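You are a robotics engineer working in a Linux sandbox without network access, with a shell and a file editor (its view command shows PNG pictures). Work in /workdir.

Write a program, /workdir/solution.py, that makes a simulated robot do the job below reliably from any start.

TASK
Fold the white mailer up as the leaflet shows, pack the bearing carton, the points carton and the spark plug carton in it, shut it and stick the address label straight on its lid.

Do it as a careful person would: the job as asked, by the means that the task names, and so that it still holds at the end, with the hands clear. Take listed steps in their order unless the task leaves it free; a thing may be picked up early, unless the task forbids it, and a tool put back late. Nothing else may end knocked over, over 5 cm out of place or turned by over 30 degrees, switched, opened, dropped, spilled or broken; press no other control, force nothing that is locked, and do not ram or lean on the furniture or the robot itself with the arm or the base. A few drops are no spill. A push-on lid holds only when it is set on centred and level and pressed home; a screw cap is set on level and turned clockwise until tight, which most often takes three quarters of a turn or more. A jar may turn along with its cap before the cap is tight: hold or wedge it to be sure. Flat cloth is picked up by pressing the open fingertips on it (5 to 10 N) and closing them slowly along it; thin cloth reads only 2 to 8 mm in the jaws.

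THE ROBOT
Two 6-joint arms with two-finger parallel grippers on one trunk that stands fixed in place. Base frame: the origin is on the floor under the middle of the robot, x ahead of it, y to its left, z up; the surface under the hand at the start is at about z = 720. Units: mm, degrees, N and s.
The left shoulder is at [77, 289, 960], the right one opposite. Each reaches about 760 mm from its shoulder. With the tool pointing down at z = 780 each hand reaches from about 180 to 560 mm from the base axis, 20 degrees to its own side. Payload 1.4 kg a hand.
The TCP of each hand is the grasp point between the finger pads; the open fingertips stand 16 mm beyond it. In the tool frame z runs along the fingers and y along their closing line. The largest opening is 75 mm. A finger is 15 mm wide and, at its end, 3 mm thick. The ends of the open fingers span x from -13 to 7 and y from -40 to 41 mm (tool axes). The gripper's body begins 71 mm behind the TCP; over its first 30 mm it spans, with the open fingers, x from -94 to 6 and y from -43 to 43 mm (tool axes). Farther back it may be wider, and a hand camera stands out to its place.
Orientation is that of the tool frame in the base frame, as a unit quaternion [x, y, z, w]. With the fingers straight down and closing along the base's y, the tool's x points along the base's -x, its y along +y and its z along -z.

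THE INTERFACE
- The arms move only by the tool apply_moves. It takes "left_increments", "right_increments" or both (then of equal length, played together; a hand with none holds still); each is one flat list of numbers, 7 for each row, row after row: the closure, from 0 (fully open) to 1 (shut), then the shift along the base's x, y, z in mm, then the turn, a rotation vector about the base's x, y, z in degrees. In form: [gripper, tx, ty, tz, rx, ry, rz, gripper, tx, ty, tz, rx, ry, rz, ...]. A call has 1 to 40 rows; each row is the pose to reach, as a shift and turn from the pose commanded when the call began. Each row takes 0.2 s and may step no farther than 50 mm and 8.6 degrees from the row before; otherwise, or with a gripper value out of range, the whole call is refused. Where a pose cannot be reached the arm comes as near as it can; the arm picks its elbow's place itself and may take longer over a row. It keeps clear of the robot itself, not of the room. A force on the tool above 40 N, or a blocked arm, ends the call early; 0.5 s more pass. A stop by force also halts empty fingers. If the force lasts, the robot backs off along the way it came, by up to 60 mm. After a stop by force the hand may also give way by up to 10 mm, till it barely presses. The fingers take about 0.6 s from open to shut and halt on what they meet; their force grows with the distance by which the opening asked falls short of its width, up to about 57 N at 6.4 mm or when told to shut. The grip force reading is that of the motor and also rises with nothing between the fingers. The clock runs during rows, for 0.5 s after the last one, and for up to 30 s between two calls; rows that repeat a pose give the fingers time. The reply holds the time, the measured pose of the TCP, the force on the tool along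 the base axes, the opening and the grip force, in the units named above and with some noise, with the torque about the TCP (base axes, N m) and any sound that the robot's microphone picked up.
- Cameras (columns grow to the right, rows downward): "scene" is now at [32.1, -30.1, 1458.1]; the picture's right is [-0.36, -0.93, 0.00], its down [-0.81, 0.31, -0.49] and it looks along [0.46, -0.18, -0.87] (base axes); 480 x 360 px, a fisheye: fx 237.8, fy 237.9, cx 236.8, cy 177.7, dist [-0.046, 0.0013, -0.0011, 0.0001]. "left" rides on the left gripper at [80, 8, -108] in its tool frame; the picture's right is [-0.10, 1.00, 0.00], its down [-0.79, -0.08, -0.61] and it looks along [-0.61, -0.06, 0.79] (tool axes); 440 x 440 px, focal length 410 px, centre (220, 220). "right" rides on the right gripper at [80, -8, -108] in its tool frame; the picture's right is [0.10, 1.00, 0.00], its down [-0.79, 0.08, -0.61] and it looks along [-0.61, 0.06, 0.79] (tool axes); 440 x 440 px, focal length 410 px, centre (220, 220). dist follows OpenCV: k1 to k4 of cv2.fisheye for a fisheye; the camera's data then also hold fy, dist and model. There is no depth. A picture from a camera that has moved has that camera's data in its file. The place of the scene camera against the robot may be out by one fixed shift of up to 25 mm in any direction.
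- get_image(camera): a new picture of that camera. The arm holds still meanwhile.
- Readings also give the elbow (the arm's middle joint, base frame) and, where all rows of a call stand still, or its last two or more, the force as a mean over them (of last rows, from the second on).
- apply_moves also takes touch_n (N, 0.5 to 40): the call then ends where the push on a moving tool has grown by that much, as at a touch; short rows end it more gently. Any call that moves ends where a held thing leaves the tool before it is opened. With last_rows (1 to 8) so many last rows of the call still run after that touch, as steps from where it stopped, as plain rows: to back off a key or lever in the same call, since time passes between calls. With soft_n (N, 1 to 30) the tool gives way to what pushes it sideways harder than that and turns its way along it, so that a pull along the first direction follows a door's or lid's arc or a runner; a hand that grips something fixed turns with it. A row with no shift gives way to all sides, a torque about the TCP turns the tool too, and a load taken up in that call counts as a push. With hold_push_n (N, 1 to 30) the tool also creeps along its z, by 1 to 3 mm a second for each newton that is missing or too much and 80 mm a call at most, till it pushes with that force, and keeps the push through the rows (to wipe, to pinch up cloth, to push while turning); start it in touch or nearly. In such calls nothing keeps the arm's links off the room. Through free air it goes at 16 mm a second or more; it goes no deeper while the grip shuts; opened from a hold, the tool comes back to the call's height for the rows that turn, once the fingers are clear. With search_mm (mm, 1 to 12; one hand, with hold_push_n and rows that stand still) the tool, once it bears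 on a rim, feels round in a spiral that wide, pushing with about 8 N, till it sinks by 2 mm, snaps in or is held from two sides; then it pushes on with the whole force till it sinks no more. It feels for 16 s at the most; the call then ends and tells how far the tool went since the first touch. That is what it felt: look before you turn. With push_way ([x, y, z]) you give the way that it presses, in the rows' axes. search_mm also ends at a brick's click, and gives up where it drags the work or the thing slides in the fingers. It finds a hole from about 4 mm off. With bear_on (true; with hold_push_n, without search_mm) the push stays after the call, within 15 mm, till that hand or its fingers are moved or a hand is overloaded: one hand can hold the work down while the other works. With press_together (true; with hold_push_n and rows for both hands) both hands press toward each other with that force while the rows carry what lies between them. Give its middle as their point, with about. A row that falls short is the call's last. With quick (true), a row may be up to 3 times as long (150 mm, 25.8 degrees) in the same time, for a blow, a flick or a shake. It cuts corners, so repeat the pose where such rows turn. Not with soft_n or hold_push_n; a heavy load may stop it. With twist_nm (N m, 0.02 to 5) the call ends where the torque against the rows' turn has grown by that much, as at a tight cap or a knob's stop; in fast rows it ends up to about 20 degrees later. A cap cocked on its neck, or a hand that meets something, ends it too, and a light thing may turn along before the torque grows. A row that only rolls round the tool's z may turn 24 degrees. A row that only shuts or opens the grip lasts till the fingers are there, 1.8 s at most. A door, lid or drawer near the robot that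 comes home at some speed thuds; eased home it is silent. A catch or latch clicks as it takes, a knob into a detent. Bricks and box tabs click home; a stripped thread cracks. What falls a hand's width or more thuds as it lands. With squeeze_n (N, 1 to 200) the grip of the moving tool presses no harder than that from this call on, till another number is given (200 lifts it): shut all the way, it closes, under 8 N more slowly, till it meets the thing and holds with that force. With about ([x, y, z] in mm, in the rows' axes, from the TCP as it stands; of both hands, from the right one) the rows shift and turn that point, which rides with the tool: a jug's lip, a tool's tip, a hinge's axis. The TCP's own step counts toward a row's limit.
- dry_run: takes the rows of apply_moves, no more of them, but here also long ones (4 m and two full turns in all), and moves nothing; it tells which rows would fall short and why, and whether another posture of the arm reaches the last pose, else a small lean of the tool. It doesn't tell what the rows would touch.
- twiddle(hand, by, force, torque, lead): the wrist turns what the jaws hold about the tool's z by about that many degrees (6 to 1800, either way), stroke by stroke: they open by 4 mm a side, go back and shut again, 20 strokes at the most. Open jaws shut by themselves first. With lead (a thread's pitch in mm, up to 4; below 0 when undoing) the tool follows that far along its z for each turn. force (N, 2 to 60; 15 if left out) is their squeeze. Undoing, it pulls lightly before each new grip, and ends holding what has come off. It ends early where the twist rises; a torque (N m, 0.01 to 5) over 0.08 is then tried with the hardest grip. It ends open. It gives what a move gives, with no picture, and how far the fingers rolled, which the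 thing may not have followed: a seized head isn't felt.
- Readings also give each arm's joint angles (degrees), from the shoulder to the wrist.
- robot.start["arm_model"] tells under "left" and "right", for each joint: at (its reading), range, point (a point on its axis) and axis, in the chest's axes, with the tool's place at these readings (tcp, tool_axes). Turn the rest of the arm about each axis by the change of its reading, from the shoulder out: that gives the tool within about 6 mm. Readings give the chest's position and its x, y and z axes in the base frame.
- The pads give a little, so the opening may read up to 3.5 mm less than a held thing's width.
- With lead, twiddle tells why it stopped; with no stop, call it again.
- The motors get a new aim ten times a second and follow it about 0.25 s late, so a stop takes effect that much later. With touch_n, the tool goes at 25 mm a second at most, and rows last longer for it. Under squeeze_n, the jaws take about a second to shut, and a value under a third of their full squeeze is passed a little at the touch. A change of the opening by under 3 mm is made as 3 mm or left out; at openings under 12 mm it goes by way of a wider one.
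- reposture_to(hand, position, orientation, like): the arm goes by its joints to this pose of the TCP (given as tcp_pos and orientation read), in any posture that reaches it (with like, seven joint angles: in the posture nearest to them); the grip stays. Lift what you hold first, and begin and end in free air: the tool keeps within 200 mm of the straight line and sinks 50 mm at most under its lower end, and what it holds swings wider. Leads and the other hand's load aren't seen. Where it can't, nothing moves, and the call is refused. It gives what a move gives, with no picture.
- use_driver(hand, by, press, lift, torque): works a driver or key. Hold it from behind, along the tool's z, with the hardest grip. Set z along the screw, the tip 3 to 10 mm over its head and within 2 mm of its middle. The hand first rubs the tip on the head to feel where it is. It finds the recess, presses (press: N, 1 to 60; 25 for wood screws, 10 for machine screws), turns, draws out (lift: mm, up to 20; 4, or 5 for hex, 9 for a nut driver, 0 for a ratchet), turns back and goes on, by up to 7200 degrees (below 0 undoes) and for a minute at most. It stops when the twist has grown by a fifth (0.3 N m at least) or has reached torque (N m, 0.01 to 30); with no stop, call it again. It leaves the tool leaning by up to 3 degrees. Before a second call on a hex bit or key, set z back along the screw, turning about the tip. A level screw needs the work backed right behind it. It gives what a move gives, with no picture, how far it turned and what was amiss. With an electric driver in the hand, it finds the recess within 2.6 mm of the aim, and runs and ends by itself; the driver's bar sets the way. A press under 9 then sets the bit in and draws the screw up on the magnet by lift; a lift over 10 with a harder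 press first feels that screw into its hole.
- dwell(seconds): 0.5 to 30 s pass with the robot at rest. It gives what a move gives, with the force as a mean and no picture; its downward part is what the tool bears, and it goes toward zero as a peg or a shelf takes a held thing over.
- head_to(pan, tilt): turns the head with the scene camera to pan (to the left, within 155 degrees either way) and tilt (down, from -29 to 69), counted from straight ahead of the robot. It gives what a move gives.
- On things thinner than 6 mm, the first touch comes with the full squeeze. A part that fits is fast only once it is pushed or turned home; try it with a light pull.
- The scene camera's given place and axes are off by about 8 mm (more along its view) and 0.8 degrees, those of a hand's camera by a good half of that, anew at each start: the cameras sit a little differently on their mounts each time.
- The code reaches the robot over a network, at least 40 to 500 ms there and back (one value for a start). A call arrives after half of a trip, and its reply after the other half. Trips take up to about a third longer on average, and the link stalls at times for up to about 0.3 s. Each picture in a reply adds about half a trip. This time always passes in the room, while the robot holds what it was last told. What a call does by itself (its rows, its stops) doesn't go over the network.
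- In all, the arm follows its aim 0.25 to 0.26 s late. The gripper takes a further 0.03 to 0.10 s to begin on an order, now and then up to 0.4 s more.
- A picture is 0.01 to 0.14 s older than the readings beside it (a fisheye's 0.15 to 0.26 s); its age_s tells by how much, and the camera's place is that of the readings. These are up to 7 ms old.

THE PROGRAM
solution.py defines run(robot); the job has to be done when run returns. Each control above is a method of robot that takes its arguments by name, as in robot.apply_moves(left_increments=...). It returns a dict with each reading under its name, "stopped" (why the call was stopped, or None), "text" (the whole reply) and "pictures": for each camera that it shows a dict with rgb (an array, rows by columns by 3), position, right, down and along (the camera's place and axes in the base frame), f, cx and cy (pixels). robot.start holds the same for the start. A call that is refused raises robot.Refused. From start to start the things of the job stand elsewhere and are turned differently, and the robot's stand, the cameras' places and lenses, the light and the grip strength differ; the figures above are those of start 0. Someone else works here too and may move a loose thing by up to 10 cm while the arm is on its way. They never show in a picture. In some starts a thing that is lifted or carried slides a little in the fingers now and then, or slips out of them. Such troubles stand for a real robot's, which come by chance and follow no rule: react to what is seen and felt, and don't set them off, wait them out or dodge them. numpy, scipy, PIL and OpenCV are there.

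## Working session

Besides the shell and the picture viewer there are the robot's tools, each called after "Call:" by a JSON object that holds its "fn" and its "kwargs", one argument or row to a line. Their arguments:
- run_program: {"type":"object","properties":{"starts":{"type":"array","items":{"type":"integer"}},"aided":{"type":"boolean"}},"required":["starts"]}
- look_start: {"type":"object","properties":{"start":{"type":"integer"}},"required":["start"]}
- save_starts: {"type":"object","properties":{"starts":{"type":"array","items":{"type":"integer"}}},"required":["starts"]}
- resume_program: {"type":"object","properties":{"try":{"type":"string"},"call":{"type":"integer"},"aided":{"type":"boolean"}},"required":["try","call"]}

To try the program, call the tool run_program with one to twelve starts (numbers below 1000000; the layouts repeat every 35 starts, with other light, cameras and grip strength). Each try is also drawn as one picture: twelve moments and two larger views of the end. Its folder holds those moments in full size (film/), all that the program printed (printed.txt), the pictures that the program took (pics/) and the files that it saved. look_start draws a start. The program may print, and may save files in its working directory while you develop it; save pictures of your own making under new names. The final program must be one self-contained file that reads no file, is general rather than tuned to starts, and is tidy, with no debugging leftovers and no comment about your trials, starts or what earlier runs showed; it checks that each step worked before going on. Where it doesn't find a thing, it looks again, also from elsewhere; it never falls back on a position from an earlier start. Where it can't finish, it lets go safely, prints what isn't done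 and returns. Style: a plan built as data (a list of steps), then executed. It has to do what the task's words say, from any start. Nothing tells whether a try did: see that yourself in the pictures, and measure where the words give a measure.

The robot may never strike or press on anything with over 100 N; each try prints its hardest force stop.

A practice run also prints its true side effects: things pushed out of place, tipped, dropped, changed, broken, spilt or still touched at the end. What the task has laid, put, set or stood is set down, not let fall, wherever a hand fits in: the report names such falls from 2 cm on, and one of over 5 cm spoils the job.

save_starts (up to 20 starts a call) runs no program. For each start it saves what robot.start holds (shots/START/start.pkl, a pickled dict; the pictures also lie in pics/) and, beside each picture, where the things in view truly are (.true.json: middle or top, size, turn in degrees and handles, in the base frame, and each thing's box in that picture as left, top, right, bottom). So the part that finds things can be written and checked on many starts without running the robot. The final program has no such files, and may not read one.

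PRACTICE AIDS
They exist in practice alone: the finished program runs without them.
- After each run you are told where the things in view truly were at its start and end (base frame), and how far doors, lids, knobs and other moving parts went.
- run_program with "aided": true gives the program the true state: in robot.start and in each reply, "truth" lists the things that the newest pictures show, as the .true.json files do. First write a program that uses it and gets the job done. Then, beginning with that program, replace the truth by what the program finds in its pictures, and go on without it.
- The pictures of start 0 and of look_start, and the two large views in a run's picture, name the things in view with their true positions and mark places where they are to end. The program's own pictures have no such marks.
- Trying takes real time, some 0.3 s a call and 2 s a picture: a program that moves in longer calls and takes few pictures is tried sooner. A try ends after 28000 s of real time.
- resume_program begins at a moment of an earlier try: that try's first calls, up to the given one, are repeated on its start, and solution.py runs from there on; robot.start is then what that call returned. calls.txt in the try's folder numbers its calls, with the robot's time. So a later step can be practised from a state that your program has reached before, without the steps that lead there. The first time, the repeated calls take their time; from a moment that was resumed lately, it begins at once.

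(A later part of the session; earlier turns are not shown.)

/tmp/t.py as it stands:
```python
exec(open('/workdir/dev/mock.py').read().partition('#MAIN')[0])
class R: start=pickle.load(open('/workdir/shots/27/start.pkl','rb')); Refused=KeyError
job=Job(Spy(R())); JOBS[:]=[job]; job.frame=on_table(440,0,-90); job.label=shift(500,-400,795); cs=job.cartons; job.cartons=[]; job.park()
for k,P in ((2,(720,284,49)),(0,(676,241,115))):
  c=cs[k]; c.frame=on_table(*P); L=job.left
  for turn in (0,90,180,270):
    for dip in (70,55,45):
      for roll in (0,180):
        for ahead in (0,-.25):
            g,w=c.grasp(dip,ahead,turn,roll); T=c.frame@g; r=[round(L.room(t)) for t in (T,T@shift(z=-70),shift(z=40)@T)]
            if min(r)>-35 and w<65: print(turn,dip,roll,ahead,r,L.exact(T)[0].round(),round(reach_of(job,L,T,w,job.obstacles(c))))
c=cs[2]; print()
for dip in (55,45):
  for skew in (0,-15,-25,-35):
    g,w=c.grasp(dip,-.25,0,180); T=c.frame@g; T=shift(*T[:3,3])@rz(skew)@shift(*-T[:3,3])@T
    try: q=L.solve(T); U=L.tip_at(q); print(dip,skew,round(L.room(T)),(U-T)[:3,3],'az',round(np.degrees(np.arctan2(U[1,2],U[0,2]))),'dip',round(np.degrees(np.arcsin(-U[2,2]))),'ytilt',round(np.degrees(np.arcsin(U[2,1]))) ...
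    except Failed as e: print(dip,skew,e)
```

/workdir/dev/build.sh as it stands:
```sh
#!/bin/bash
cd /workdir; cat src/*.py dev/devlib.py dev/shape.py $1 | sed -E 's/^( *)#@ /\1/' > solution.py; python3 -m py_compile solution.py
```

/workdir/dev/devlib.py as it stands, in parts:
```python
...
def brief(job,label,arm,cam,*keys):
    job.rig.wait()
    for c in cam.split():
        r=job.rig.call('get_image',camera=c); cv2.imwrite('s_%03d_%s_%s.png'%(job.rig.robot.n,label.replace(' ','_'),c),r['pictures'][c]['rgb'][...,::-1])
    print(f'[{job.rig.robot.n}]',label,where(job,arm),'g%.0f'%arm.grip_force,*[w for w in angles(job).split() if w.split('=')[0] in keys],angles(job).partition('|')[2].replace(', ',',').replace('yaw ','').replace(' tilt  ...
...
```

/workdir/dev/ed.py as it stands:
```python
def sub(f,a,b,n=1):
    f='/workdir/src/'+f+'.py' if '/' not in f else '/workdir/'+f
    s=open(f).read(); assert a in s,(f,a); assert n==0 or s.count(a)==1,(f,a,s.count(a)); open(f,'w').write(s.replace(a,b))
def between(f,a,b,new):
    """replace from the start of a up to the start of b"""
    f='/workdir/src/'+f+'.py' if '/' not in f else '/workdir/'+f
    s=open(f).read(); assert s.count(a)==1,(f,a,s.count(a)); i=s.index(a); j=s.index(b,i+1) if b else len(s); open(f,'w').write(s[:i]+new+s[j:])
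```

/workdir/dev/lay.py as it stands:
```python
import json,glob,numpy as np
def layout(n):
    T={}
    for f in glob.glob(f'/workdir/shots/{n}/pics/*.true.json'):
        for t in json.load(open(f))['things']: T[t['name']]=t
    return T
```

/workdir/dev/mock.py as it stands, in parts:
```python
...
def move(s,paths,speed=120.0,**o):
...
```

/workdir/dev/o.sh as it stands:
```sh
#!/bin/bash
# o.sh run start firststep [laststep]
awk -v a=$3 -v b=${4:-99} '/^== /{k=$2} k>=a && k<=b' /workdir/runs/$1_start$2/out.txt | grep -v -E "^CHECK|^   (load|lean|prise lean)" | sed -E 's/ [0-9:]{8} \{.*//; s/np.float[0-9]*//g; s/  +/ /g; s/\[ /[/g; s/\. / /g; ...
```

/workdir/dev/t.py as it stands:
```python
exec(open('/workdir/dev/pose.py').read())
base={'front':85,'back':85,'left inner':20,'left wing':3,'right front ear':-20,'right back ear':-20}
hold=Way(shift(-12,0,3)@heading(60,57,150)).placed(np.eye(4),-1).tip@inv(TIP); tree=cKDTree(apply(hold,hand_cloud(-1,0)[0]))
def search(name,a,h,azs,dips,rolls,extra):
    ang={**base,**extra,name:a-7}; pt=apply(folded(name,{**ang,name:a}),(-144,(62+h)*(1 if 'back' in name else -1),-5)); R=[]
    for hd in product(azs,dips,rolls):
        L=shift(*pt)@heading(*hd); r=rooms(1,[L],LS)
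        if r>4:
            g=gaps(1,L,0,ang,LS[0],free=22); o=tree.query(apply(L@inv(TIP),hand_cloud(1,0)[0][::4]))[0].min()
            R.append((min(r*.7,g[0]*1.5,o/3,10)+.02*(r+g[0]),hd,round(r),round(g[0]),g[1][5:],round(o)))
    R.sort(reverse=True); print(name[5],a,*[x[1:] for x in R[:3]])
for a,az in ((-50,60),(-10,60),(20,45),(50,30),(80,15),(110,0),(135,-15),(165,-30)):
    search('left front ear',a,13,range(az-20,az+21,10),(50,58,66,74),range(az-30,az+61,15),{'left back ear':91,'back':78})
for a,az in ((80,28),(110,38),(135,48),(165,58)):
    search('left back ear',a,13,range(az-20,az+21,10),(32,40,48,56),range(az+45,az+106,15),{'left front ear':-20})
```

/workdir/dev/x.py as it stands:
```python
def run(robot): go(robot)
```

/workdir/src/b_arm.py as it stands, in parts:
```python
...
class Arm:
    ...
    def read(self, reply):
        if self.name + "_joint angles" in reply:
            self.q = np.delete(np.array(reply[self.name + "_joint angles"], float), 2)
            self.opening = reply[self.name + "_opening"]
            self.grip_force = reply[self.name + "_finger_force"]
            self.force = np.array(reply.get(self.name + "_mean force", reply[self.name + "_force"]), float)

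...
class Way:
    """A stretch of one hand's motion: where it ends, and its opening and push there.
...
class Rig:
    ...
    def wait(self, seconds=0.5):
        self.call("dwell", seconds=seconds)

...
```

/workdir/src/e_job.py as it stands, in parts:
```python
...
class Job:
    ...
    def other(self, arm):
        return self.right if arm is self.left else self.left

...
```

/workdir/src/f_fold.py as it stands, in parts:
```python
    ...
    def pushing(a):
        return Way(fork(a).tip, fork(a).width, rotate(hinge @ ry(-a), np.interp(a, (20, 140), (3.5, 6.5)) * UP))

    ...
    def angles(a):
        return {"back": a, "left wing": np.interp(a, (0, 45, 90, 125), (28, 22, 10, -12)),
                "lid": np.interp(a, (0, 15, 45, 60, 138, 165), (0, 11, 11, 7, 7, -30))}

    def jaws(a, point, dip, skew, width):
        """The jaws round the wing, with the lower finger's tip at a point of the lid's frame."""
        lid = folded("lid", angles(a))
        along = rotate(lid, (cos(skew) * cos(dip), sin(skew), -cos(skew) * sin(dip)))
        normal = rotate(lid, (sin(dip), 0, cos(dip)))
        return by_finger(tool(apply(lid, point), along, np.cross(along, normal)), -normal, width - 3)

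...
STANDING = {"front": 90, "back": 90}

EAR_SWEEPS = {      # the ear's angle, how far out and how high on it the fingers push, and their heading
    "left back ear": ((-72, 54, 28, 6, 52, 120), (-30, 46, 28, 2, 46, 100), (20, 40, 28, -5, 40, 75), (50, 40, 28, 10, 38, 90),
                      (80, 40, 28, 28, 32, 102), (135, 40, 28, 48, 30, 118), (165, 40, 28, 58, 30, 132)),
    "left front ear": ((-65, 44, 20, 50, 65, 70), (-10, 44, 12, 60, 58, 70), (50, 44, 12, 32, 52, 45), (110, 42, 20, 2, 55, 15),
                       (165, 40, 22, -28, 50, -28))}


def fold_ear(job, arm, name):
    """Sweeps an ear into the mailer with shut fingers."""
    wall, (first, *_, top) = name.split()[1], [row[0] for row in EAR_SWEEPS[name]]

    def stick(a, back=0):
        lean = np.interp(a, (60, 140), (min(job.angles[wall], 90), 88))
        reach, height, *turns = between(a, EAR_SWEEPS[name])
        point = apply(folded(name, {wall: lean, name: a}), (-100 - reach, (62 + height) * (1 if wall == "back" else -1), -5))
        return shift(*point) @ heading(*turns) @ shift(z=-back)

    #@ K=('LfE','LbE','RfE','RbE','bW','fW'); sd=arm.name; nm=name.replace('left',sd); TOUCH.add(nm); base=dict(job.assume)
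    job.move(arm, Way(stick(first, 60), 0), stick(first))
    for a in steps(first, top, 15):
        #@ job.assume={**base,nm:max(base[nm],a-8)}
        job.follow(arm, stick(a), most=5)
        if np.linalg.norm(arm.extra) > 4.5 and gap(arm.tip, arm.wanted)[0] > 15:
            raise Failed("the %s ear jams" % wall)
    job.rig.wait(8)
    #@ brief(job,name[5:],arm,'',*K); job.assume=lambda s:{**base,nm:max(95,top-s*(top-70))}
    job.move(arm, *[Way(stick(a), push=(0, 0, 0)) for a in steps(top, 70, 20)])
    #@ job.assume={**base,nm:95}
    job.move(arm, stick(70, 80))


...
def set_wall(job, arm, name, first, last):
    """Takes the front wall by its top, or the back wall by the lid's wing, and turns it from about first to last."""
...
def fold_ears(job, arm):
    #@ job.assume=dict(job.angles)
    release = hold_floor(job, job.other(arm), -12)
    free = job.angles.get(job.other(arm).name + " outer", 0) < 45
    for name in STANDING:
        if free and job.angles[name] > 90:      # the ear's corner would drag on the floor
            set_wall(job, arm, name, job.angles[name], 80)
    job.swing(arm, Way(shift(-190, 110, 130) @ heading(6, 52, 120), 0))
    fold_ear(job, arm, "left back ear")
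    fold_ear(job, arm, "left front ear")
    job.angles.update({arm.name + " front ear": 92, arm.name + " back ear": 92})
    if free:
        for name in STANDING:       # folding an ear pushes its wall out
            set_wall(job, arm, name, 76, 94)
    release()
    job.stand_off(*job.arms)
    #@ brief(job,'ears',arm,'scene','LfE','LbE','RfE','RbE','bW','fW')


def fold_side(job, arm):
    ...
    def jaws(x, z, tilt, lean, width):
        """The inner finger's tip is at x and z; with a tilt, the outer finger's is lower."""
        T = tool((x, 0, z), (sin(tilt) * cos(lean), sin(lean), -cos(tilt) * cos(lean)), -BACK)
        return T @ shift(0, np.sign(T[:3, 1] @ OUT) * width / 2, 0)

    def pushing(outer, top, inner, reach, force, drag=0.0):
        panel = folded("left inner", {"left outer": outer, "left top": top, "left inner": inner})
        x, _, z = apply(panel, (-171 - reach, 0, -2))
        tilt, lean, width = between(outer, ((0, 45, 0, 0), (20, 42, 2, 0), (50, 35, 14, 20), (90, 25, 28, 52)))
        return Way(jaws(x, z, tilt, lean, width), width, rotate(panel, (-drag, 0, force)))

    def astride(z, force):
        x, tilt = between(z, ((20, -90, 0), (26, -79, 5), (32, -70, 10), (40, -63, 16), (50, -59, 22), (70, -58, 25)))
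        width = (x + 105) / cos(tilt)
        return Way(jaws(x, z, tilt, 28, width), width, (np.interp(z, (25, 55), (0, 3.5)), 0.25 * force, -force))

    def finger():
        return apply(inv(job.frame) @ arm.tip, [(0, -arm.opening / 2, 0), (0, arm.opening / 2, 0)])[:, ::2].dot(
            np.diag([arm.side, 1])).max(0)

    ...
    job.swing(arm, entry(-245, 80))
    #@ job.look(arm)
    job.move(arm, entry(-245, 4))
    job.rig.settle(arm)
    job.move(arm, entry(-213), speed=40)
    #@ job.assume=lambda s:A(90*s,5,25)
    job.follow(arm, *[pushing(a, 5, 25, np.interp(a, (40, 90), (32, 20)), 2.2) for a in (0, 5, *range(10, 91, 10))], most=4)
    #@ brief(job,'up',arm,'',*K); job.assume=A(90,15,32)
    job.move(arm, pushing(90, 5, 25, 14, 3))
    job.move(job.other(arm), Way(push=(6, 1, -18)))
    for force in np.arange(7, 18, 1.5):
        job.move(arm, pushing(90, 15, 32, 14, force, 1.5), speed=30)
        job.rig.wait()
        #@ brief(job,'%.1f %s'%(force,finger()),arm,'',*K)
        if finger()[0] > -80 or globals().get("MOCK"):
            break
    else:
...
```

```bash
cd /workdir; python3 - <<'EOF'
s=open('dev/t.py').read()
s=s[:s.index('for a,az in')].replace("free=22","free=14").replace("g[0]*1.5","g[0]*2.5").replace("R[:3]","R[:4]")+'''
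for a in (-30,-5,15,35,60,85):
    search('left front ear',a,14,range(10,91,10),(42,50,58,66),range(-15,136,15),{'left back ear':91,'back':78})
'''
open('dev/t.py','w').write(s)
EOF
python3 dev/t.py | sed "s/front ear//g"
```

```text
f -30 ((20, 58, 45), 25, -1, '@16', 136) ((10, 66, 45), 32, -1, '@16', 121) ((60, 66, 90), 13, -1, '@16', 115) ((60, 58, 105), 5, -1, '@27', 118)
f -5 ((10, 66, 90), 18, -1, '@16', 118) ((10, 66, 60), 31, -1, '@16', 121) ((10, 66, 75), 23, -1, '@20', 118) ((10, 66, 105), 16, -1, '@19', 109)
f 15 ((60, 50, 60), 6, 2, '@14', 118) ((50, 50, 45), 5, 1, '@14', 128) ((70, 50, 90), 5, 1, '@14', 119) ((60, 42, 90), 6, 1, '@14', 136)
f 35 ((50, 42, 75), 14, 4, 'inner@55', 132) ((50, 42, 90), 14, 3, '@14', 132) ((50, 50, 75), 16, 3, '@14', 130) ((60, 50, 90), 12, 3, '@14', 126)
f 60 ((30, 42, 90), 27, 5, '@14', 122) ((40, 42, 90), 24, 5, '@14', 121) ((40, 42, 105), 21, 5, '@14', 120) ((50, 42, 105), 17, 5, '@14', 116)
f 85 ((10, 50, 90), 42, 4, '@14', 105) ((10, 42, 90), 39, 6, '@14', 109) ((10, 42, 105), 38, 4, '@14', 110) ((20, 42, 90), 35, 5, '@14', 108)
```

```bash
cd /workdir/dev; python3 - <<'EOF'
from ed import *
between('f_fold','EAR_SWEEPS = {','def fold_ear(','''EAR_SWEEPS = {      # the ear's angle, how far out and how high on it the fingers push, and their heading
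    "left back ear": ((-72, 54, 28, 6, 52, 120), (-30, 46, 26, 2, 46, 100), (20, 42, 20, -2, 40, 85), (50, 42, 16, 10, 38, 95),
                      (80, 42, 14, 26, 35, 110), (110, 42, 13, 38, 33, 118), (135, 42, 13, 50, 34, 122), (165, 42, 13, 62, 33, 126)),
    "left front ear": ((-65, 44, 16, 50, 65, 70), (-10, 44, 10, 58, 58, 80), (15, 44, 11, 58, 50, 68), (35, 44, 12, 50, 50, 75),
                       (60, 44, 13, 35, 48, 80), (85, 44, 14, 12, 50, 72), (110, 42, 14, -2, 56, 35), (135, 42, 14, -14, 57, 5),
                       (165, 42, 14, -26, 52, -20))}


''')
sub('f_fold','''    """Sweeps an ear into the mailer with shut fingers."""''','''    """Sweeps an ear into the mailer with shut fingers, low down, where the push hardly tilts its wall."""''')
sub('f_fold','''        lean = np.interp(a, (60, 140), (min(job.angles[wall], 90), 88))
''','')
sub('f_fold','{wall: lean, name: a}','{wall: 86, name: a}')
sub('f_fold','''    for name in STANDING:
        if free and job.angles[name] > 90:      # the ear's corner would drag on the floor
            set_wall(job, arm, name, job.angles[name], 80)
''','')
sub('f_fold','''        if np.linalg.norm(arm.extra) > 4.5''','''        #@ if 0<a<70 or a>140: brief(job,'e%d'%a,arm,'',*K)
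        if np.linalg.norm(arm.extra) > 4.5''')
EOF
./build.sh dev/x.py; cd ..;  V=2 python3 -u dev/mock.py 17 9 9 | cut -c1-170; grep -h "CHECKPOINT s8" runs/088_start{0,6,14,21}/out.txt;  grep -h "CHECKPOINT s5" runs/088_start17/out.txt
```

```text
#### layout 17 [(416, 20, -90), (415, 10, -90), (395, 10, -90), (440, 0, -90)]
  == 9 fold the left ears in
    fold_ear1774: [l left back ear:f1@24 4] [l left back ear:f2@24 -1]
    fold_ear1774: [l left wing:plate@73 1]
    fold_ear1774: [l left wing:plate@73 4]
    fold_ears1814/fold_ear1780: [l left wing:plate@73 1]
    fold_ears1815/fold_ear1771: [l left front ear:f2@31 -1]
    fold_ear1774: [l left front ear:f2@25 -1]
    fold_ear1774: [l left front ear:f2@29 -1]
    fold_ear1774: [l left inner:plate@73 -1]
    fold_ear1774: [l left inner:plate@73 -0]
    fold_ear1774: [l left inner:plate@73 0]
    fold_ear1774: [l left back ear:plate@73 3]
    fold_ears1815/fold_ear1780: [l left inner:plate@73 -1]
    set_wall1799: true 11 plate/plate BLOCK 1 l 4.0
    fold_ears1819/set_wall1804: true 14 plate/plate
    set_wall1799: [l lid:f1@-0 -1] [l left wing:f2@11 -1] [l lid:f2@-0 -1] [l left wing:f1@23 -1]
    fold_ears1819/set_wall1804: [l lid:f1@6 0] [l left wing:f1@22 -1] [l lid:f2@1 -1]
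   6 s
CHECKPOINT s8 call 673
CHECKPOINT s8 call 460
CHECKPOINT s8 call 545
CHECKPOINT s8 call 455
CHECKPOINT s5 call 291
```

```bash
cd /workdir/dev; python3 - <<'EOF'
from ed import *
sub('f_fold','(60, 44, 13, 35, 48, 80), (85, 44, 14, 12, 50, 72), (110, 42, 14, -2, 56, 35), (135, 42, 14, -14, 57, 5)','(60, 44, 14, 35, 53, 80), (85, 44, 15, 12, 56, 68), (110, 42, 16, -4, 60, 30), (135, 42, 16, -14, 58, 5)')
sub('f_fold','(110, 42, 13, 38, 33, 118)','(110, 42, 13, 41, 32, 118)')
EOF
./build.sh dev/x.py; cd ..;  V=2 python3 -u dev/mock.py 17 9 9 | cut -c1-170 | grep -E "inner|wing:pl"
```

```text
    fold_ear1774: [l left wing:plate@73 5]
```

Call:
{"fn": "resume_program", "kwargs": {
  "try": "088_start21",
  "call": 455,
  "aided": true
}}

```text
start 21: the program ran to its end; ended at 1587 s after 436 calls; force stops 0; side effects: none; picture: runs/089_start21/film.png
truly, at the start (base frame, mm): white mailer middle [426.0, 30.0, 721.0], turned -81.0 degrees; bearing carton middle [583.0, 246.0, 729.0], turned -21.0 degrees; white mailer inside top [429.0, 30.0, 723.0], turned -81.0 degrees; points carton middle [482.0, -301.0, 730.0], turned -98.0 degrees; spark plug carton middle [401.0, 323.0, 732.0], turned 136.0 degrees; address label middle [558.0, -283.0, 795.0], turned -92.0 degrees; white mailer right front ear middle [355.0, -110.0, 721.0], turned to -0.0 degrees (shut 90.0, open 0.0); white mailer right wall top middle [451.0, -136.0, 721.0], turned to 0.0 degrees (shut 90.0, open 0.0); white mailer right outer wall middle [446.0, -103.0, 721.0], turned to 0.0 degrees (shut 90.0, open 0.0); white mailer right inner wall middle [456.0, -169.0, 721.0], turned to 0.0 degrees (shut 90.0, open 0.0); white mailer left front ear middle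 [316.0, 142.0, 721.0], turned to -0.0 degrees (shut 90.0, open 0.0); white mailer left outer wall middle [405.0, 162.0, 721.0], turned to 0.0 degrees (shut 90.0, open 0.0); white mailer left wall top middle [400.0, 196.0, 721.0], turned to 0.0 degrees (shut 90.0, open 0.0); white mailer front wall middle [335.0, 16.0, 721.0], turned to 0.0 degrees (shut 90.0, open 0.0); white mailer left inner wall middle [395.0, 229.0, 721.0], turned to 0.0 degrees (shut 90.0, open 0.0); white mailer right back ear middle [535.0, -82.0, 721.0], turned to 0.0 degrees (shut 90.0, open 0.0)
truly, at the end (base frame, mm): white mailer middle [390.0, 97.0, 721.0], turned -88.0 degrees; bearing carton middle [495.0, 376.0, 729.0], turned -1.0 degrees; white mailer inside top [394.0, 97.0, 723.0], turned -88.0 degrees; points carton middle [482.0, -301.0, 730.0], turned -98.0 degrees; spark plug carton middle [382.0, 380.0, 732.0], turned -160.0 degrees; address label middle [558.0, -283.0, 795.0], turned -92.0 degrees; white mailer left lid wing middle [447.0, 214.0, 844.0], turned to -0.4 degrees (shut 90.0, open 0.0); white mailer right lid wing middle [454.0, -15.0, 844.0], turned to 1.5 degrees (shut 90.0, open 0.0); white mailer right inner wall middle [394.0, -15.0, 784.0], turned to 78.0 degrees (shut 90.0, open 0.0); white mailer left wall top middle [386.0, 197.0, 783.0], turned to 79.3 degrees (shut 90.0, open 0.0); white mailer right outer wall middle [394.0, -25.0, 746.0], turned to 52.1 degrees (shut 90.0, open 0.0); label feeder middle [596.0, -285.0, 757.0], turned -92.0 degrees; white mailer left inner wall middle [386.0, 194.0, 754.0], turned to 99.9 degrees (shut 90.0, open 0.0); white mailer tuck flap middle [450.0, 99.0, 929.0], turned to 0.1 degrees (shut 90.0, open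 0.0); white mailer lid middle [451.0, 99.0, 842.0], turned to 1.0 degrees (shut 90.0, open 0.0); white mailer front wall middle [328.0, 95.0, 752.0], turned to 89.4 degrees (shut 90.0, open 0.0)
truly, parts that move: white mailer right front ear turns from 90 (shut) to 0 (open) degrees: -0 at the start, -19.8 to 159.7 on the way, 89.4 at the end; white mailer right wall top turns from 90 (shut) to 0 (open) degrees: 0 at the start, -0.2 to 61.6 on the way, 35.1 at the end; white mailer right outer wall turns from 90 (shut) to 0 (open) degrees: 0 at the start, -0.1 to 90.6 on the way, 52.1 at the end; white mailer right inner wall turns from 90 (shut) to 0 (open) degrees: 0 at the start, 0 to 133.8 on the way, 78 at the end; white mailer left front ear turns from 90 (shut) to 0 (open) degrees: -0 at the start, -19.8 to 161.6 on the way, 89.6 at the end; white mailer left outer wall turns from 90 (shut) to 0 (open) degrees: 0 at the start, 0 to 91.1 on the way, 89.6 at the end; white mailer left wall top turns from 90 (shut) to 0 (open) degrees: 0 at the start, -0.2 to 82.3 on the way, 79.3 at the end; white mailer front wall turns from 90 (shut) to 0 (open) degrees: 0 at the start, 0 to 143.4 on the way, 89.4 at the end
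Trouble as I tried to roll the right wall over: the right outer stands at 54 degrees.
GAVE UP roll the right wall over
```

```bash
cd /workdir; W=150 dev/o.sh 089 21 9 | sed -E 's/\[[0-9]+,[0-9]+,[0-9]+\] -?[0-9]+$//' | grep -v "^\[[0-9]*\] at"
```

```text
== 9 fold the left ears in
[509] e2 l [-143.4 67.8 22 ] F[-0.2 2.2 -0.9] w0 g46 bW=82 fW=85 LbE=8 RfE=-8 
[511] e16 l [-143.5 64 21.5] F[-0.4 2 -0.8] w0 g47 bW=82 fW=85 LbE=13 LfE=-8 RfE=-8 
[513] e31 l [-141.1 45.9 17.1] F[-1.2 2.7 -1.2] w0 g46 bW=83 fW=85 LbE=36 LfE=-8 RfE=-8 
[515] e46 l [-134.3 34.9 17.5] F[-1.3 2.1 -1.4] w0 g46 bW=83 fW=85 LbE=50 LfE=-8 RfE=-8 
[517] e61 l [-124.2 27.8 21.2] F[-1.2 1.8 -1.5] w0 g46 bW=83 fW=85 LbE=64 LfE=-8 RfE=-8 
[524] e150 l [-67.4 35.1 16.2] F[-1.3 -0.7 1.5] w0 g45 bW=79 fW=85 LbE=142 LfE=-8 RfE=-8 
[526] e165 l [-57.7 48.6 20.2] F[-0.9 -1 1.4] w0 g46 bW=76 fW=85 LbE=162 LfE=-8 RfE=-8 
[528] back ear l [-56.8 48.9 20.2] F[-0.8 -0.9 1.8] w0 g46 bW=76 fW=85 LbE=162 LfE=-8 RfE=-8 
[537] e6 l [-144.6 -66 11.7] F[0.5 0.1 1.4] w0 g46 bW=76 fW=85 LbE=97 LfE=-2 RbE=-11 RfE=-8 
[539] e21 l [-143.9 -51.1 13.5] F[-0.1 -1 1.7] w0 g46 bW=76 fW=85 LbE=97 LfE=15 RbE=-11 RfE=-8 
[541] e35 l [-139.8 -40.8 16.7] F[-0.3 -1.2 -2.1] w0 g46 bW=76 fW=85 LbE=97 LfE=30 RbE=-11 RfE=-8 
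[543] e50 l [-132 -31.5 17.8] F[-0.6 -0.7 -1.7] w0 g46 bW=76 fW=85 LbE=97 LfE=47 RbE=-11 RfE=-8 
[545] e64 l [-127.1 -22.6 18.5] F[-1 -1.6 1.2] w0 g46 bW=76 fW=85 LbE=97 LfE=60 RbE=-11 RfE=-8 
[552] e150 l [-66.1 -35.6 18.9] F[-0.9 -0.7 0.8] w0 g46 bW=76 fW=79 LbE=97 LfE=148 RbE=-11 RfE=-8 
[554] e165 l [-59.3 -44.8 17.6] F[-0.8 -0.4 0.5] w0 g46 bW=76 fW=78 LbE=97 LfE=161 RbE=-11 RfE=-8 
[556] front ear l [-58.4 -44.8 17.5] F[-0.3 0.2 1.1] w0 g46 bW=76 fW=78 LbE=97 LfE=162 RbE=-11 RfE=-8 
[562] gripped l [-66.7 -68.6 38.4] F[-1.7 -1.5 2.1] w3 g19 bW=76 fW=76 LbE=97 LfE=97 lid=1 RbE=-11 RfE=-8 
[568] righted l [-69.7 -58.1 38.8] F[-0.6 -5.3 -1.7] w3 g19 bW=76 fW=92 LbE=97 LfE=97 lid=1 RbE=-11 RfE=-8 
[575] gripped l [-90 87.7 112.8] F[0.2 -0.8 0.1] w3 g20 bW=80 fW=86 LbE=97 LfE=97 Llidwing=0 lid=-4 RbE=-11 RfE=-8 
[581] righted l [-90.7 57.3 114.7] F[0.3 5.2 -4.2] w3 g20 bW=92 fW=86 LbE=97 LfE=97 Llidwing=0 lid=3 RbE=-11 RfE=-8 
[589] ears l [-372.8 -75.8 189.9] F[-0.2 1.7 0.4] w40 g0 LfE=97 RfE=-8 
== 10 roll the left wall over
[635] up l [-119.9 -0.6 76.2] F[-0.5 1.1 0.3] w52 g0 bW=87 fW=86 LinW=28 LoutW=90 LWtop=5 
[640] 7.0 [-87.6 80.9] l [-110.1 -0.2 69.8] F[-4.3 -0.5 2.8] w52 g0 bW=86 fW=85 LinW=42 LoutW=91 LWtop=16 
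[643] 8.5 [-86.5 81 ] l [-109.7 0.1 69.5] F[-4 -0.2 3.2] w52 g0 bW=86 fW=85 LinW=42 LoutW=91 LWtop=18 
[646] 10.0 [-82.5 81.3] l [-105.4 -2.2 68.9] F[-3.5 -0.2 3.2] w52 g0 bW=86 fW=85 LinW=42 LoutW=91 LWtop=21 
[649] 11.5 [-76.1 80.9] l [-98.4 -6.5 68.6] F[-2.7 -0.2 3.1] w52 g0 bW=86 fW=85 LinW=43 LoutW=91 LWtop=25 
[652] 3.6 [-56.6 64.9] l [-80.1 -10.7 53.5] F[-3.1 -2.6 3.9] w52 g1 bW=86 fW=85 LinW=54 LoutW=91 LWtop=43 
[655] 3.0 [-58.4 55.1] l [-81.1 -7 45.1] F[-4 -3.2 4.6] w50 g2 bW=85 fW=85 LinW=59 LoutW=91 LWtop=51 
[658] 3.0 [-60.5 45.2] l [-82.6 -4.8 36.7] F[-3.1 -1.9 3.3] w47 g1 bW=85 fW=85 LinW=64 LoutW=91 LWtop=60 
[661] 3.0 [-64.2 36.6] l [-84.5 -2.1 31.3] F[-2 -2.3 3 ] w42 g1 bW=85 fW=85 LinW=67 LoutW=91 LWtop=67 
[664] 3.0 [-73.7 28.3] l [-89.5 -1.5 25.9] F[-1.1 -1.4 2.4] w32 g1 bW=85 fW=85 LinW=75 LoutW=88 LWtop=76 
[667] 3.3 [-85.4 23.7] l [-94 -1.4 23.3] F[-1.6 -2.6 5.4] w18 g12 bW=85 fW=85 LinW=85 LoutW=89 LWtop=82 
[669] rolled l [-94.2 -1.8 22.7] F[-1.7 -2.6 6 ] w18 g11 bW=85 fW=85 LinW=86 LoutW=89 LWtop=82 
[677] down8 l [-101.2 -0.1 26.6] F[-1.3 -4.6 14 ] w9 g18 bW=85 fW=85 LinW=111 LoutW=90 LWtop=69 
[680] down14 l [-101.4 0.2 26.2] F[-0.7 -5 18.8] w9 g18 bW=85 fW=85 LinW=107 LoutW=90 LWtop=73 
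 [682] heard: click, click
 [682] TEXT heard: click, click
[683] down20 l [-100.7 2.7 22.7] F[0.1 -4.8 20.6] w9 g19 bW=87 fW=87 LinW=100 LoutW=90 LWtop=80 
== 11 fold the right ears in
[730] e2 r [142.7 70 25.5] F[-0 3.3 -1.3] w0 g46 bW=88 fW=89 LfE=90 RbE=3 
[732] e16 r [142.6 60.6 23.9] F[0.1 3.1 -1.3] w0 g46 bW=88 fW=89 LfE=90 RbE=15 
[734] e31 r [139.6 46.6 21.4] F[0.7 3.3 -1.2] w0 g46 bW=88 fW=89 LfE=90 RbE=31 
[736] e46 r [132.8 34.3 20.6] F[0.8 2.5 -1.5] w0 g46 bW=88 fW=89 LfE=90 RbE=47 RfE=-8 
[738] e61 r [125.6 27 21 ] F[0.7 2 -1.6] w0 g46 bW=88 fW=89 LfE=90 RbE=60 RfE=-8 
[745] e150 r [65.3 37.6 19.7] F[1.3 -1.7 1.3] w0 g46 bW=88 fW=89 LfE=90 RbE=150 RfE=-8 
[747] e165 r [57.4 45.5 18.7] F[1.3 -1.4 1.5] w0 g46 bW=88 fW=89 LfE=90 RbE=165 RfE=-8 
[749] back ear r [57 46 18.4] F[1 -1.6 1.1] w0 g46 bW=88 fW=89 LfE=90 RbE=165 RfE=-8 
[758] e6 r [144.9 -65.5 11.6] F[-0.4 -0.3 1.1] w0 g46 bW=88 fW=89 LfE=90 RbE=99 RfE=1 
[760] e21 r [143 -53.4 13.6] F[0.4 -1.5 1.4] w0 g46 bW=88 fW=89 LfE=90 RbE=99 RfE=14 
[762] e35 r [138.7 -39 17.2] F[0.4 -1.6 -1.1] w0 g46 bW=88 fW=89 LfE=90 RbE=99 RfE=32 
[764] e50 r [134.2 -31.7 17.4] F[1.1 -1.5 0.5] w0 g46 bW=88 fW=89 LfE=90 RbE=99 RfE=44 
[766] e64 r [125.2 -22.9 19 ] F[0.9 -1.9 1 ] w0 g46 bW=88 fW=89 LfE=90 RbE=99 RfE=61 
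[773] e150 r [65.5 -28.4 25.3] F[1.4 -1.2 1.3] w0 g46 bW=89 fW=89 LfE=90 RbE=99 RfE=142 
[775] e165 r [65 -43.6 16.3] F[1.6 -0.8 1.3] w0 g46 bW=89 fW=89 LfE=90 RbE=99 RfE=159 
[777] front ear r [65 -44.1 16.2] F[1.6 -0.6 1.2] w0 g46 bW=90 fW=89 LfE=90 RbE=99 RfE=160 
[784] ears r [366.2 -82.5 190.5] F[-0.3 -0.1 -1 ] w0 g46 LfE=90 RfE=96 
== 12 roll the right wall over
[828] up r [120 -1.6 74.8] F[0.3 0.6 0.6] w52 g0 bW=90 fW=89 RinW=28 RoutW=90 RWtop=5 
[833] 7.0 [-85.9 80.8] r [109 -2.1 69.4] F[4.7 -0.9 2.7] w51 g0 bW=90 fW=89 RinW=42 RoutW=91 RWtop=15 
[836] 8.5 [-83.4 80.5] r [106.4 -2.8 69 ] F[4 -0.6 2.6] w51 g0 bW=90 fW=89 RinW=43 RoutW=91 RWtop=17 
[839] 10.0 [-78.2 82 ] r [100.5 -4.8 70 ] F[3.3 -0.1 2.8] w52 g0 bW=90 fW=89 RinW=43 RoutW=91 RWtop=20 
[842] 3.9 [-57.1 66.3] r [80.7 -4.5 54.7] F[3.7 -2.1 3.8] w52 g0 bW=90 fW=89 RinW=65 RoutW=91 RWtop=30 
[845] 3.2 [-56.4 57.1] r [81.4 -1.3 45.7] F[3.1 -2 2.6] w50 g1 bW=90 fW=89 RinW=80 RoutW=91 RWtop=29 
[848] 3.0 [-58.2 49.6] r [80.7 -1.2 40.1] F[3.6 -1.9 4 ] w50 g1 bW=90 fW=89 RinW=87 RoutW=91 RWtop=29 
[851] 3.0 [-61.7 42.3] r [83 0.4 35.6] F[3.3 -1.9 3.6] w45 g1 bW=90 fW=89 RinW=98 RoutW=91 RWtop=29 
[854] 3.0 [-65.8 35.3] r [84.7 1 30.9] F[2.4 -1.8 2.8] w39 g1 bW=90 fW=89 RinW=110 RoutW=91 RWtop=28 
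[857] 3.0 [-74.9 27 ] r [89.6 1.4 25.3] F[1.4 -0.9 2.5] w30 g1 bW=90 fW=89 RinW=124 RoutW=89 RWtop=28 
[859] rolled r [89.6 1.4 25.3] F[1.4 -1.2 2.4] w30 g2 bW=90 fW=89 RinW=124 RoutW=89 RWtop=28 
[867] down8 r [101 2.7 25.8] F[0.5 -1.9 11.1] w9 g16 bW=90 fW=89 RinW=120 RoutW=90 RWtop=60 
[870] down14 r [101.6 3.2 24.9] F[0.6 -4.3 16.7] w9 g15 bW=90 fW=89 RinW=119 RoutW=90 RWtop=60 
[873] down20 r [101.9 6 17.3] F[-0.1 -4.4 18 ] w9 g16 bW=90 fW=89 RinW=119 RoutW=90 RWtop=61 
[876] down24 r [102.1 7.8 11.9] F[-0.7 -3.7 18.6] w9 g16 bW=90 fW=89 RinW=118 RoutW=90 RWtop=61 
[879] down28 r [102 9.6 5.3] F[-1 -3.7 18.6] w9 g17 bW=90 fW=89 RinW=118 RoutW=90 RWtop=62 
Trouble as I tried to roll the right wall over: the right outer stands at 54 degrees.
GAVE UP roll the right wall over
[891] failed l [-377.7 -51.8 189.2] F[1 -1.3 -0.3] w0 r [365.3 -84.4 190.5] F[-0 1.5 0.1] w30 | fW=89 LinW=100 Llidwing=0 LWtop=79 lid=1 RinW=78 Rlidw
```

```bash
cd /workdir/dev; python3 - <<'EOF'
from ed import *
sub('f_fold','((0, 45, 0, 0), (20, 42, 2, 0), (50, 35, 14, 20), (90, 25, 28, 52))','((0, 45, 0, 0), (20, 42, 2, 0), (50, 40, 14, 10), (90, 48, 28, 27))')
between('f_fold','''    job.move(arm, pushing(90, 5, 25, 14, 3))''','''    #@ brief(job,'rolled\'''','''    job.move(arm, pushing(90, 5, 25, 14, 3))
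    job.move(job.other(arm), Way(push=(6, 1, -18)))
    job.move(arm, pushing(90, 12, 38, 15, 6, 1.5), speed=30)
    #@ job.assume=None
    sink(hook, 6, 57, 19)
    job.rig.wait(8)
    #@ brief(job,'creased',arm,arm.name,*K)
    job.move(arm, hook(62, 6), astride(57, 4), speed=30)
    sink(astride, 4, 28, 14)
''')
sub('f_fold','''    #@ K=[k.replace('L',arm''','''    def hook(z, force):
        """The outer finger on the wall keeps the inner one so near that the narrow top folds, not the inner wall."""
        return Way(jaws(-87, z, 48, 28, 27), 27, (np.interp(z, (55, 75), (4, 6.5)), 0.25 * force, -force))

    def sink(way, force, depth, most):
        """Presses the inner finger down to depth, a little at a time, with what force that takes."""
        z = finger()[1]
        for _ in range(16):
            job.move(arm, way(z - 6, force), speed=40)
            job.rig.wait()
            sunk, z = z - finger()[1], finger()[1]
            force = np.clip(force + (6 - sunk) / 3.5, 3, most)
            #@ brief(job,'%.1f %s'%(force,finger()),arm,'',*K)
            if z < depth or globals().get('MOCK') and _>8:
                return

    #@ K=[k.replace('L',arm''')
sub('f_fold',"        #@ if 0<a<70 or a>140: brief(job,'e%d'%a,arm,'',*K)\n","")
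EOF
./build.sh dev/x.py; cd ..;  V=2 python3 -u dev/mock.py 17 10 10 | cut -c1-170; V=1 python3 -u dev/mock.py 17,21,14,27 12 12 | cut -c1-170; grep CHECKP runs/089_start21/out.txt
```

```text
#### layout 17 [(416, 20, -90), (415, 10, -90), (395, 10, -90), (440, 0, -90)]
  == 10 roll the left wall over
    fold_side1873: [l left inner:f2@26 -1]
   3 s
#### layout 17 [(416, 20, -90), (415, 10, -90), (395, 10, -90), (440, 0, -90)]
  == 12 roll the right wall over
   3 s
#### layout 21 [(416, 20, -90), (415, 30, -88), (389, 90, -88), (440, 0, -90)]
  == 12 roll the right wall over
   3 s
#### layout 14 [(386, 150, -70), (415, 10, -90), (395, 70, -88), (440, 0, -90)]
  == 12 roll the right wall over
   3 s
#### layout 27 [(416, 20, -90), (415, 10, -90), (395, 110, -87), (440, 0, -90)]
  == 12 roll the right wall over
   3 s
CHECKPOINT s9 call 591
CHECKPOINT s10 call 691
CHECKPOINT s11 call 786
```

```bash
cd /workdir; ls; wc -l src/*.py; cat dev/x.py; cat dev/queue.txt 2>/dev/null
```

```text
__pycache__
dev
old
pics
runs
shots
solution.py
src
start0
v
   152 src/a_geom.py
   357 src/b_arm.py
    54 src/b_box.py
   349 src/c_see.py
    74 src/d_cal.py
   295 src/e_job.py
   264 src/e_place.py
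   360 src/f_fold.py
   161 src/g_lid.py
   103 src/h_label.py
    91 src/k_plan.py
  2260 total
def run(robot): go(robot)
```

Call:
{"fn": "resume_program", "kwargs": {
  "try": "089_start21",
  "call": 786,
  "aided": true
}}

```text
start 21: the program ran to its end; ended at 1624 s after 130 calls; force stops 0; side effects: none; picture: runs/090_start21/film.png
truly, at the start (base frame, mm): white mailer middle [426.0, 30.0, 721.0], turned -81.0 degrees; bearing carton middle [583.0, 246.0, 729.0], turned -21.0 degrees; white mailer inside top [429.0, 30.0, 723.0], turned -81.0 degrees; points carton middle [482.0, -301.0, 730.0], turned -98.0 degrees; spark plug carton middle [401.0, 323.0, 732.0], turned 136.0 degrees; address label middle [558.0, -283.0, 795.0], turned -92.0 degrees; white mailer right front ear middle [355.0, -110.0, 721.0], turned to -0.0 degrees (shut 90.0, open 0.0); white mailer right wall top middle [451.0, -136.0, 721.0], turned to 0.0 degrees (shut 90.0, open 0.0); white mailer right outer wall middle [446.0, -103.0, 721.0], turned to 0.0 degrees (shut 90.0, open 0.0); white mailer right inner wall middle [456.0, -169.0, 721.0], turned to 0.0 degrees (shut 90.0, open 0.0); white mailer left front ear middle [316.0, 142.0, 721.0], turned to -0.0 degrees (shut 90.0, open 0.0); white mailer left outer wall middle [405.0, 162.0, 721.0], turned to 0.0 degrees (shut 90.0, open 0.0); white mailer left wall top middle [400.0, 196.0, 721.0], turned to 0.0 degrees (shut 90.0, open 0.0); white mailer front wall middle [335.0, 16.0, 721.0], turned to 0.0 degrees (shut 90.0, open 0.0); white mailer left inner wall middle [395.0, 229.0, 721.0], turned to 0.0 degrees (shut 90.0, open 0.0); white mailer right back ear middle [535.0, -82.0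, 721.0], turned to 0.0 degrees (shut 90.0, open 0.0)
truly, at the end (base frame, mm): white mailer middle [390.0, 98.0, 721.0], turned -88.0 degrees; bearing carton middle [495.0, 376.0, 729.0], turned -1.0 degrees; white mailer inside top [394.0, 98.0, 723.0], turned -88.0 degrees; points carton middle [482.0, -301.0, 730.0], turned -98.0 degrees; spark plug carton middle [382.0, 380.0, 732.0], turned -160.0 degrees; address label middle [558.0, -283.0, 795.0], turned -92.0 degrees; white mailer left lid wing middle [447.0, 215.0, 844.0], turned to -0.4 degrees (shut 90.0, open 0.0); white mailer right lid wing middle [455.0, -15.0, 844.0], turned to 1.4 degrees (shut 90.0, open 0.0); white mailer right inner wall middle [395.0, -14.0, 782.0], turned to 82.8 degrees (shut 90.0, open 0.0); white mailer left wall top middle [386.0, 198.0, 783.0], turned to 79.3 degrees (shut 90.0, open 0.0); white mailer right outer wall middle [395.0, -24.0, 746.0], turned to 52.2 degrees (shut 90.0, open 0.0); label feeder middle [596.0, -285.0, 757.0], turned -92.0 degrees; white mailer left inner wall middle [386.0, 194.0, 754.0], turned to 99.9 degrees (shut 90.0, open 0.0); white mailer tuck flap middle [450.0, 100.0, 929.0], turned to 0.1 degrees (shut 90.0, open 0.0); white mailer lid middle [451.0, 100.0, 842.0], turned to 1.0 degrees (shut 90.0, open 0.0); white mailer front wall middle [328.0, 95.0, 752.0], turned to 89.5 degrees (shut 90.0, open 0.0)
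truly, parts that move: white mailer right front ear turns from 90 (shut) to 0 (open) degrees: -0 at the start, -8.1 to 159.7 on the way, 89.4 at the end; white mailer right wall top turns from 90 (shut) to 0 (open) degrees: 0 at the start, -0.2 to 61.2 on the way, 34.4 at the end; white mailer right outer wall turns from 90 (shut) to 0 (open) degrees: 0 at the start, 0 to 90.9 on the way, 52.2 at the end; white mailer right inner wall turns from 90 (shut) to 0 (open) degrees: 0 at the start, 0 to 136.9 on the way, 82.8 at the end; white mailer left front ear turns from 90 (shut) to 0 (open) degrees: -0 at the start, -8.1 to 161.6 on the way, 89.5 at the end; white mailer left outer wall turns from 90 (shut) to 0 (open) degrees: 0 at the start, 0 to 91.1 on the way, 89.6 at the end; white mailer left wall top turns from 90 (shut) to 0 (open) degrees: 0 at the start, 0 to 79.3 on the way, 79.3 at the end; white mailer front wall turns from 90 (shut) to 0 (open) degrees: 0 at the start, 0 to 92.2 on the way, 89.5 at the end
Trouble as I tried to roll the right wall over: the right outer stands at 54 degrees.
GAVE UP roll the right wall over
```

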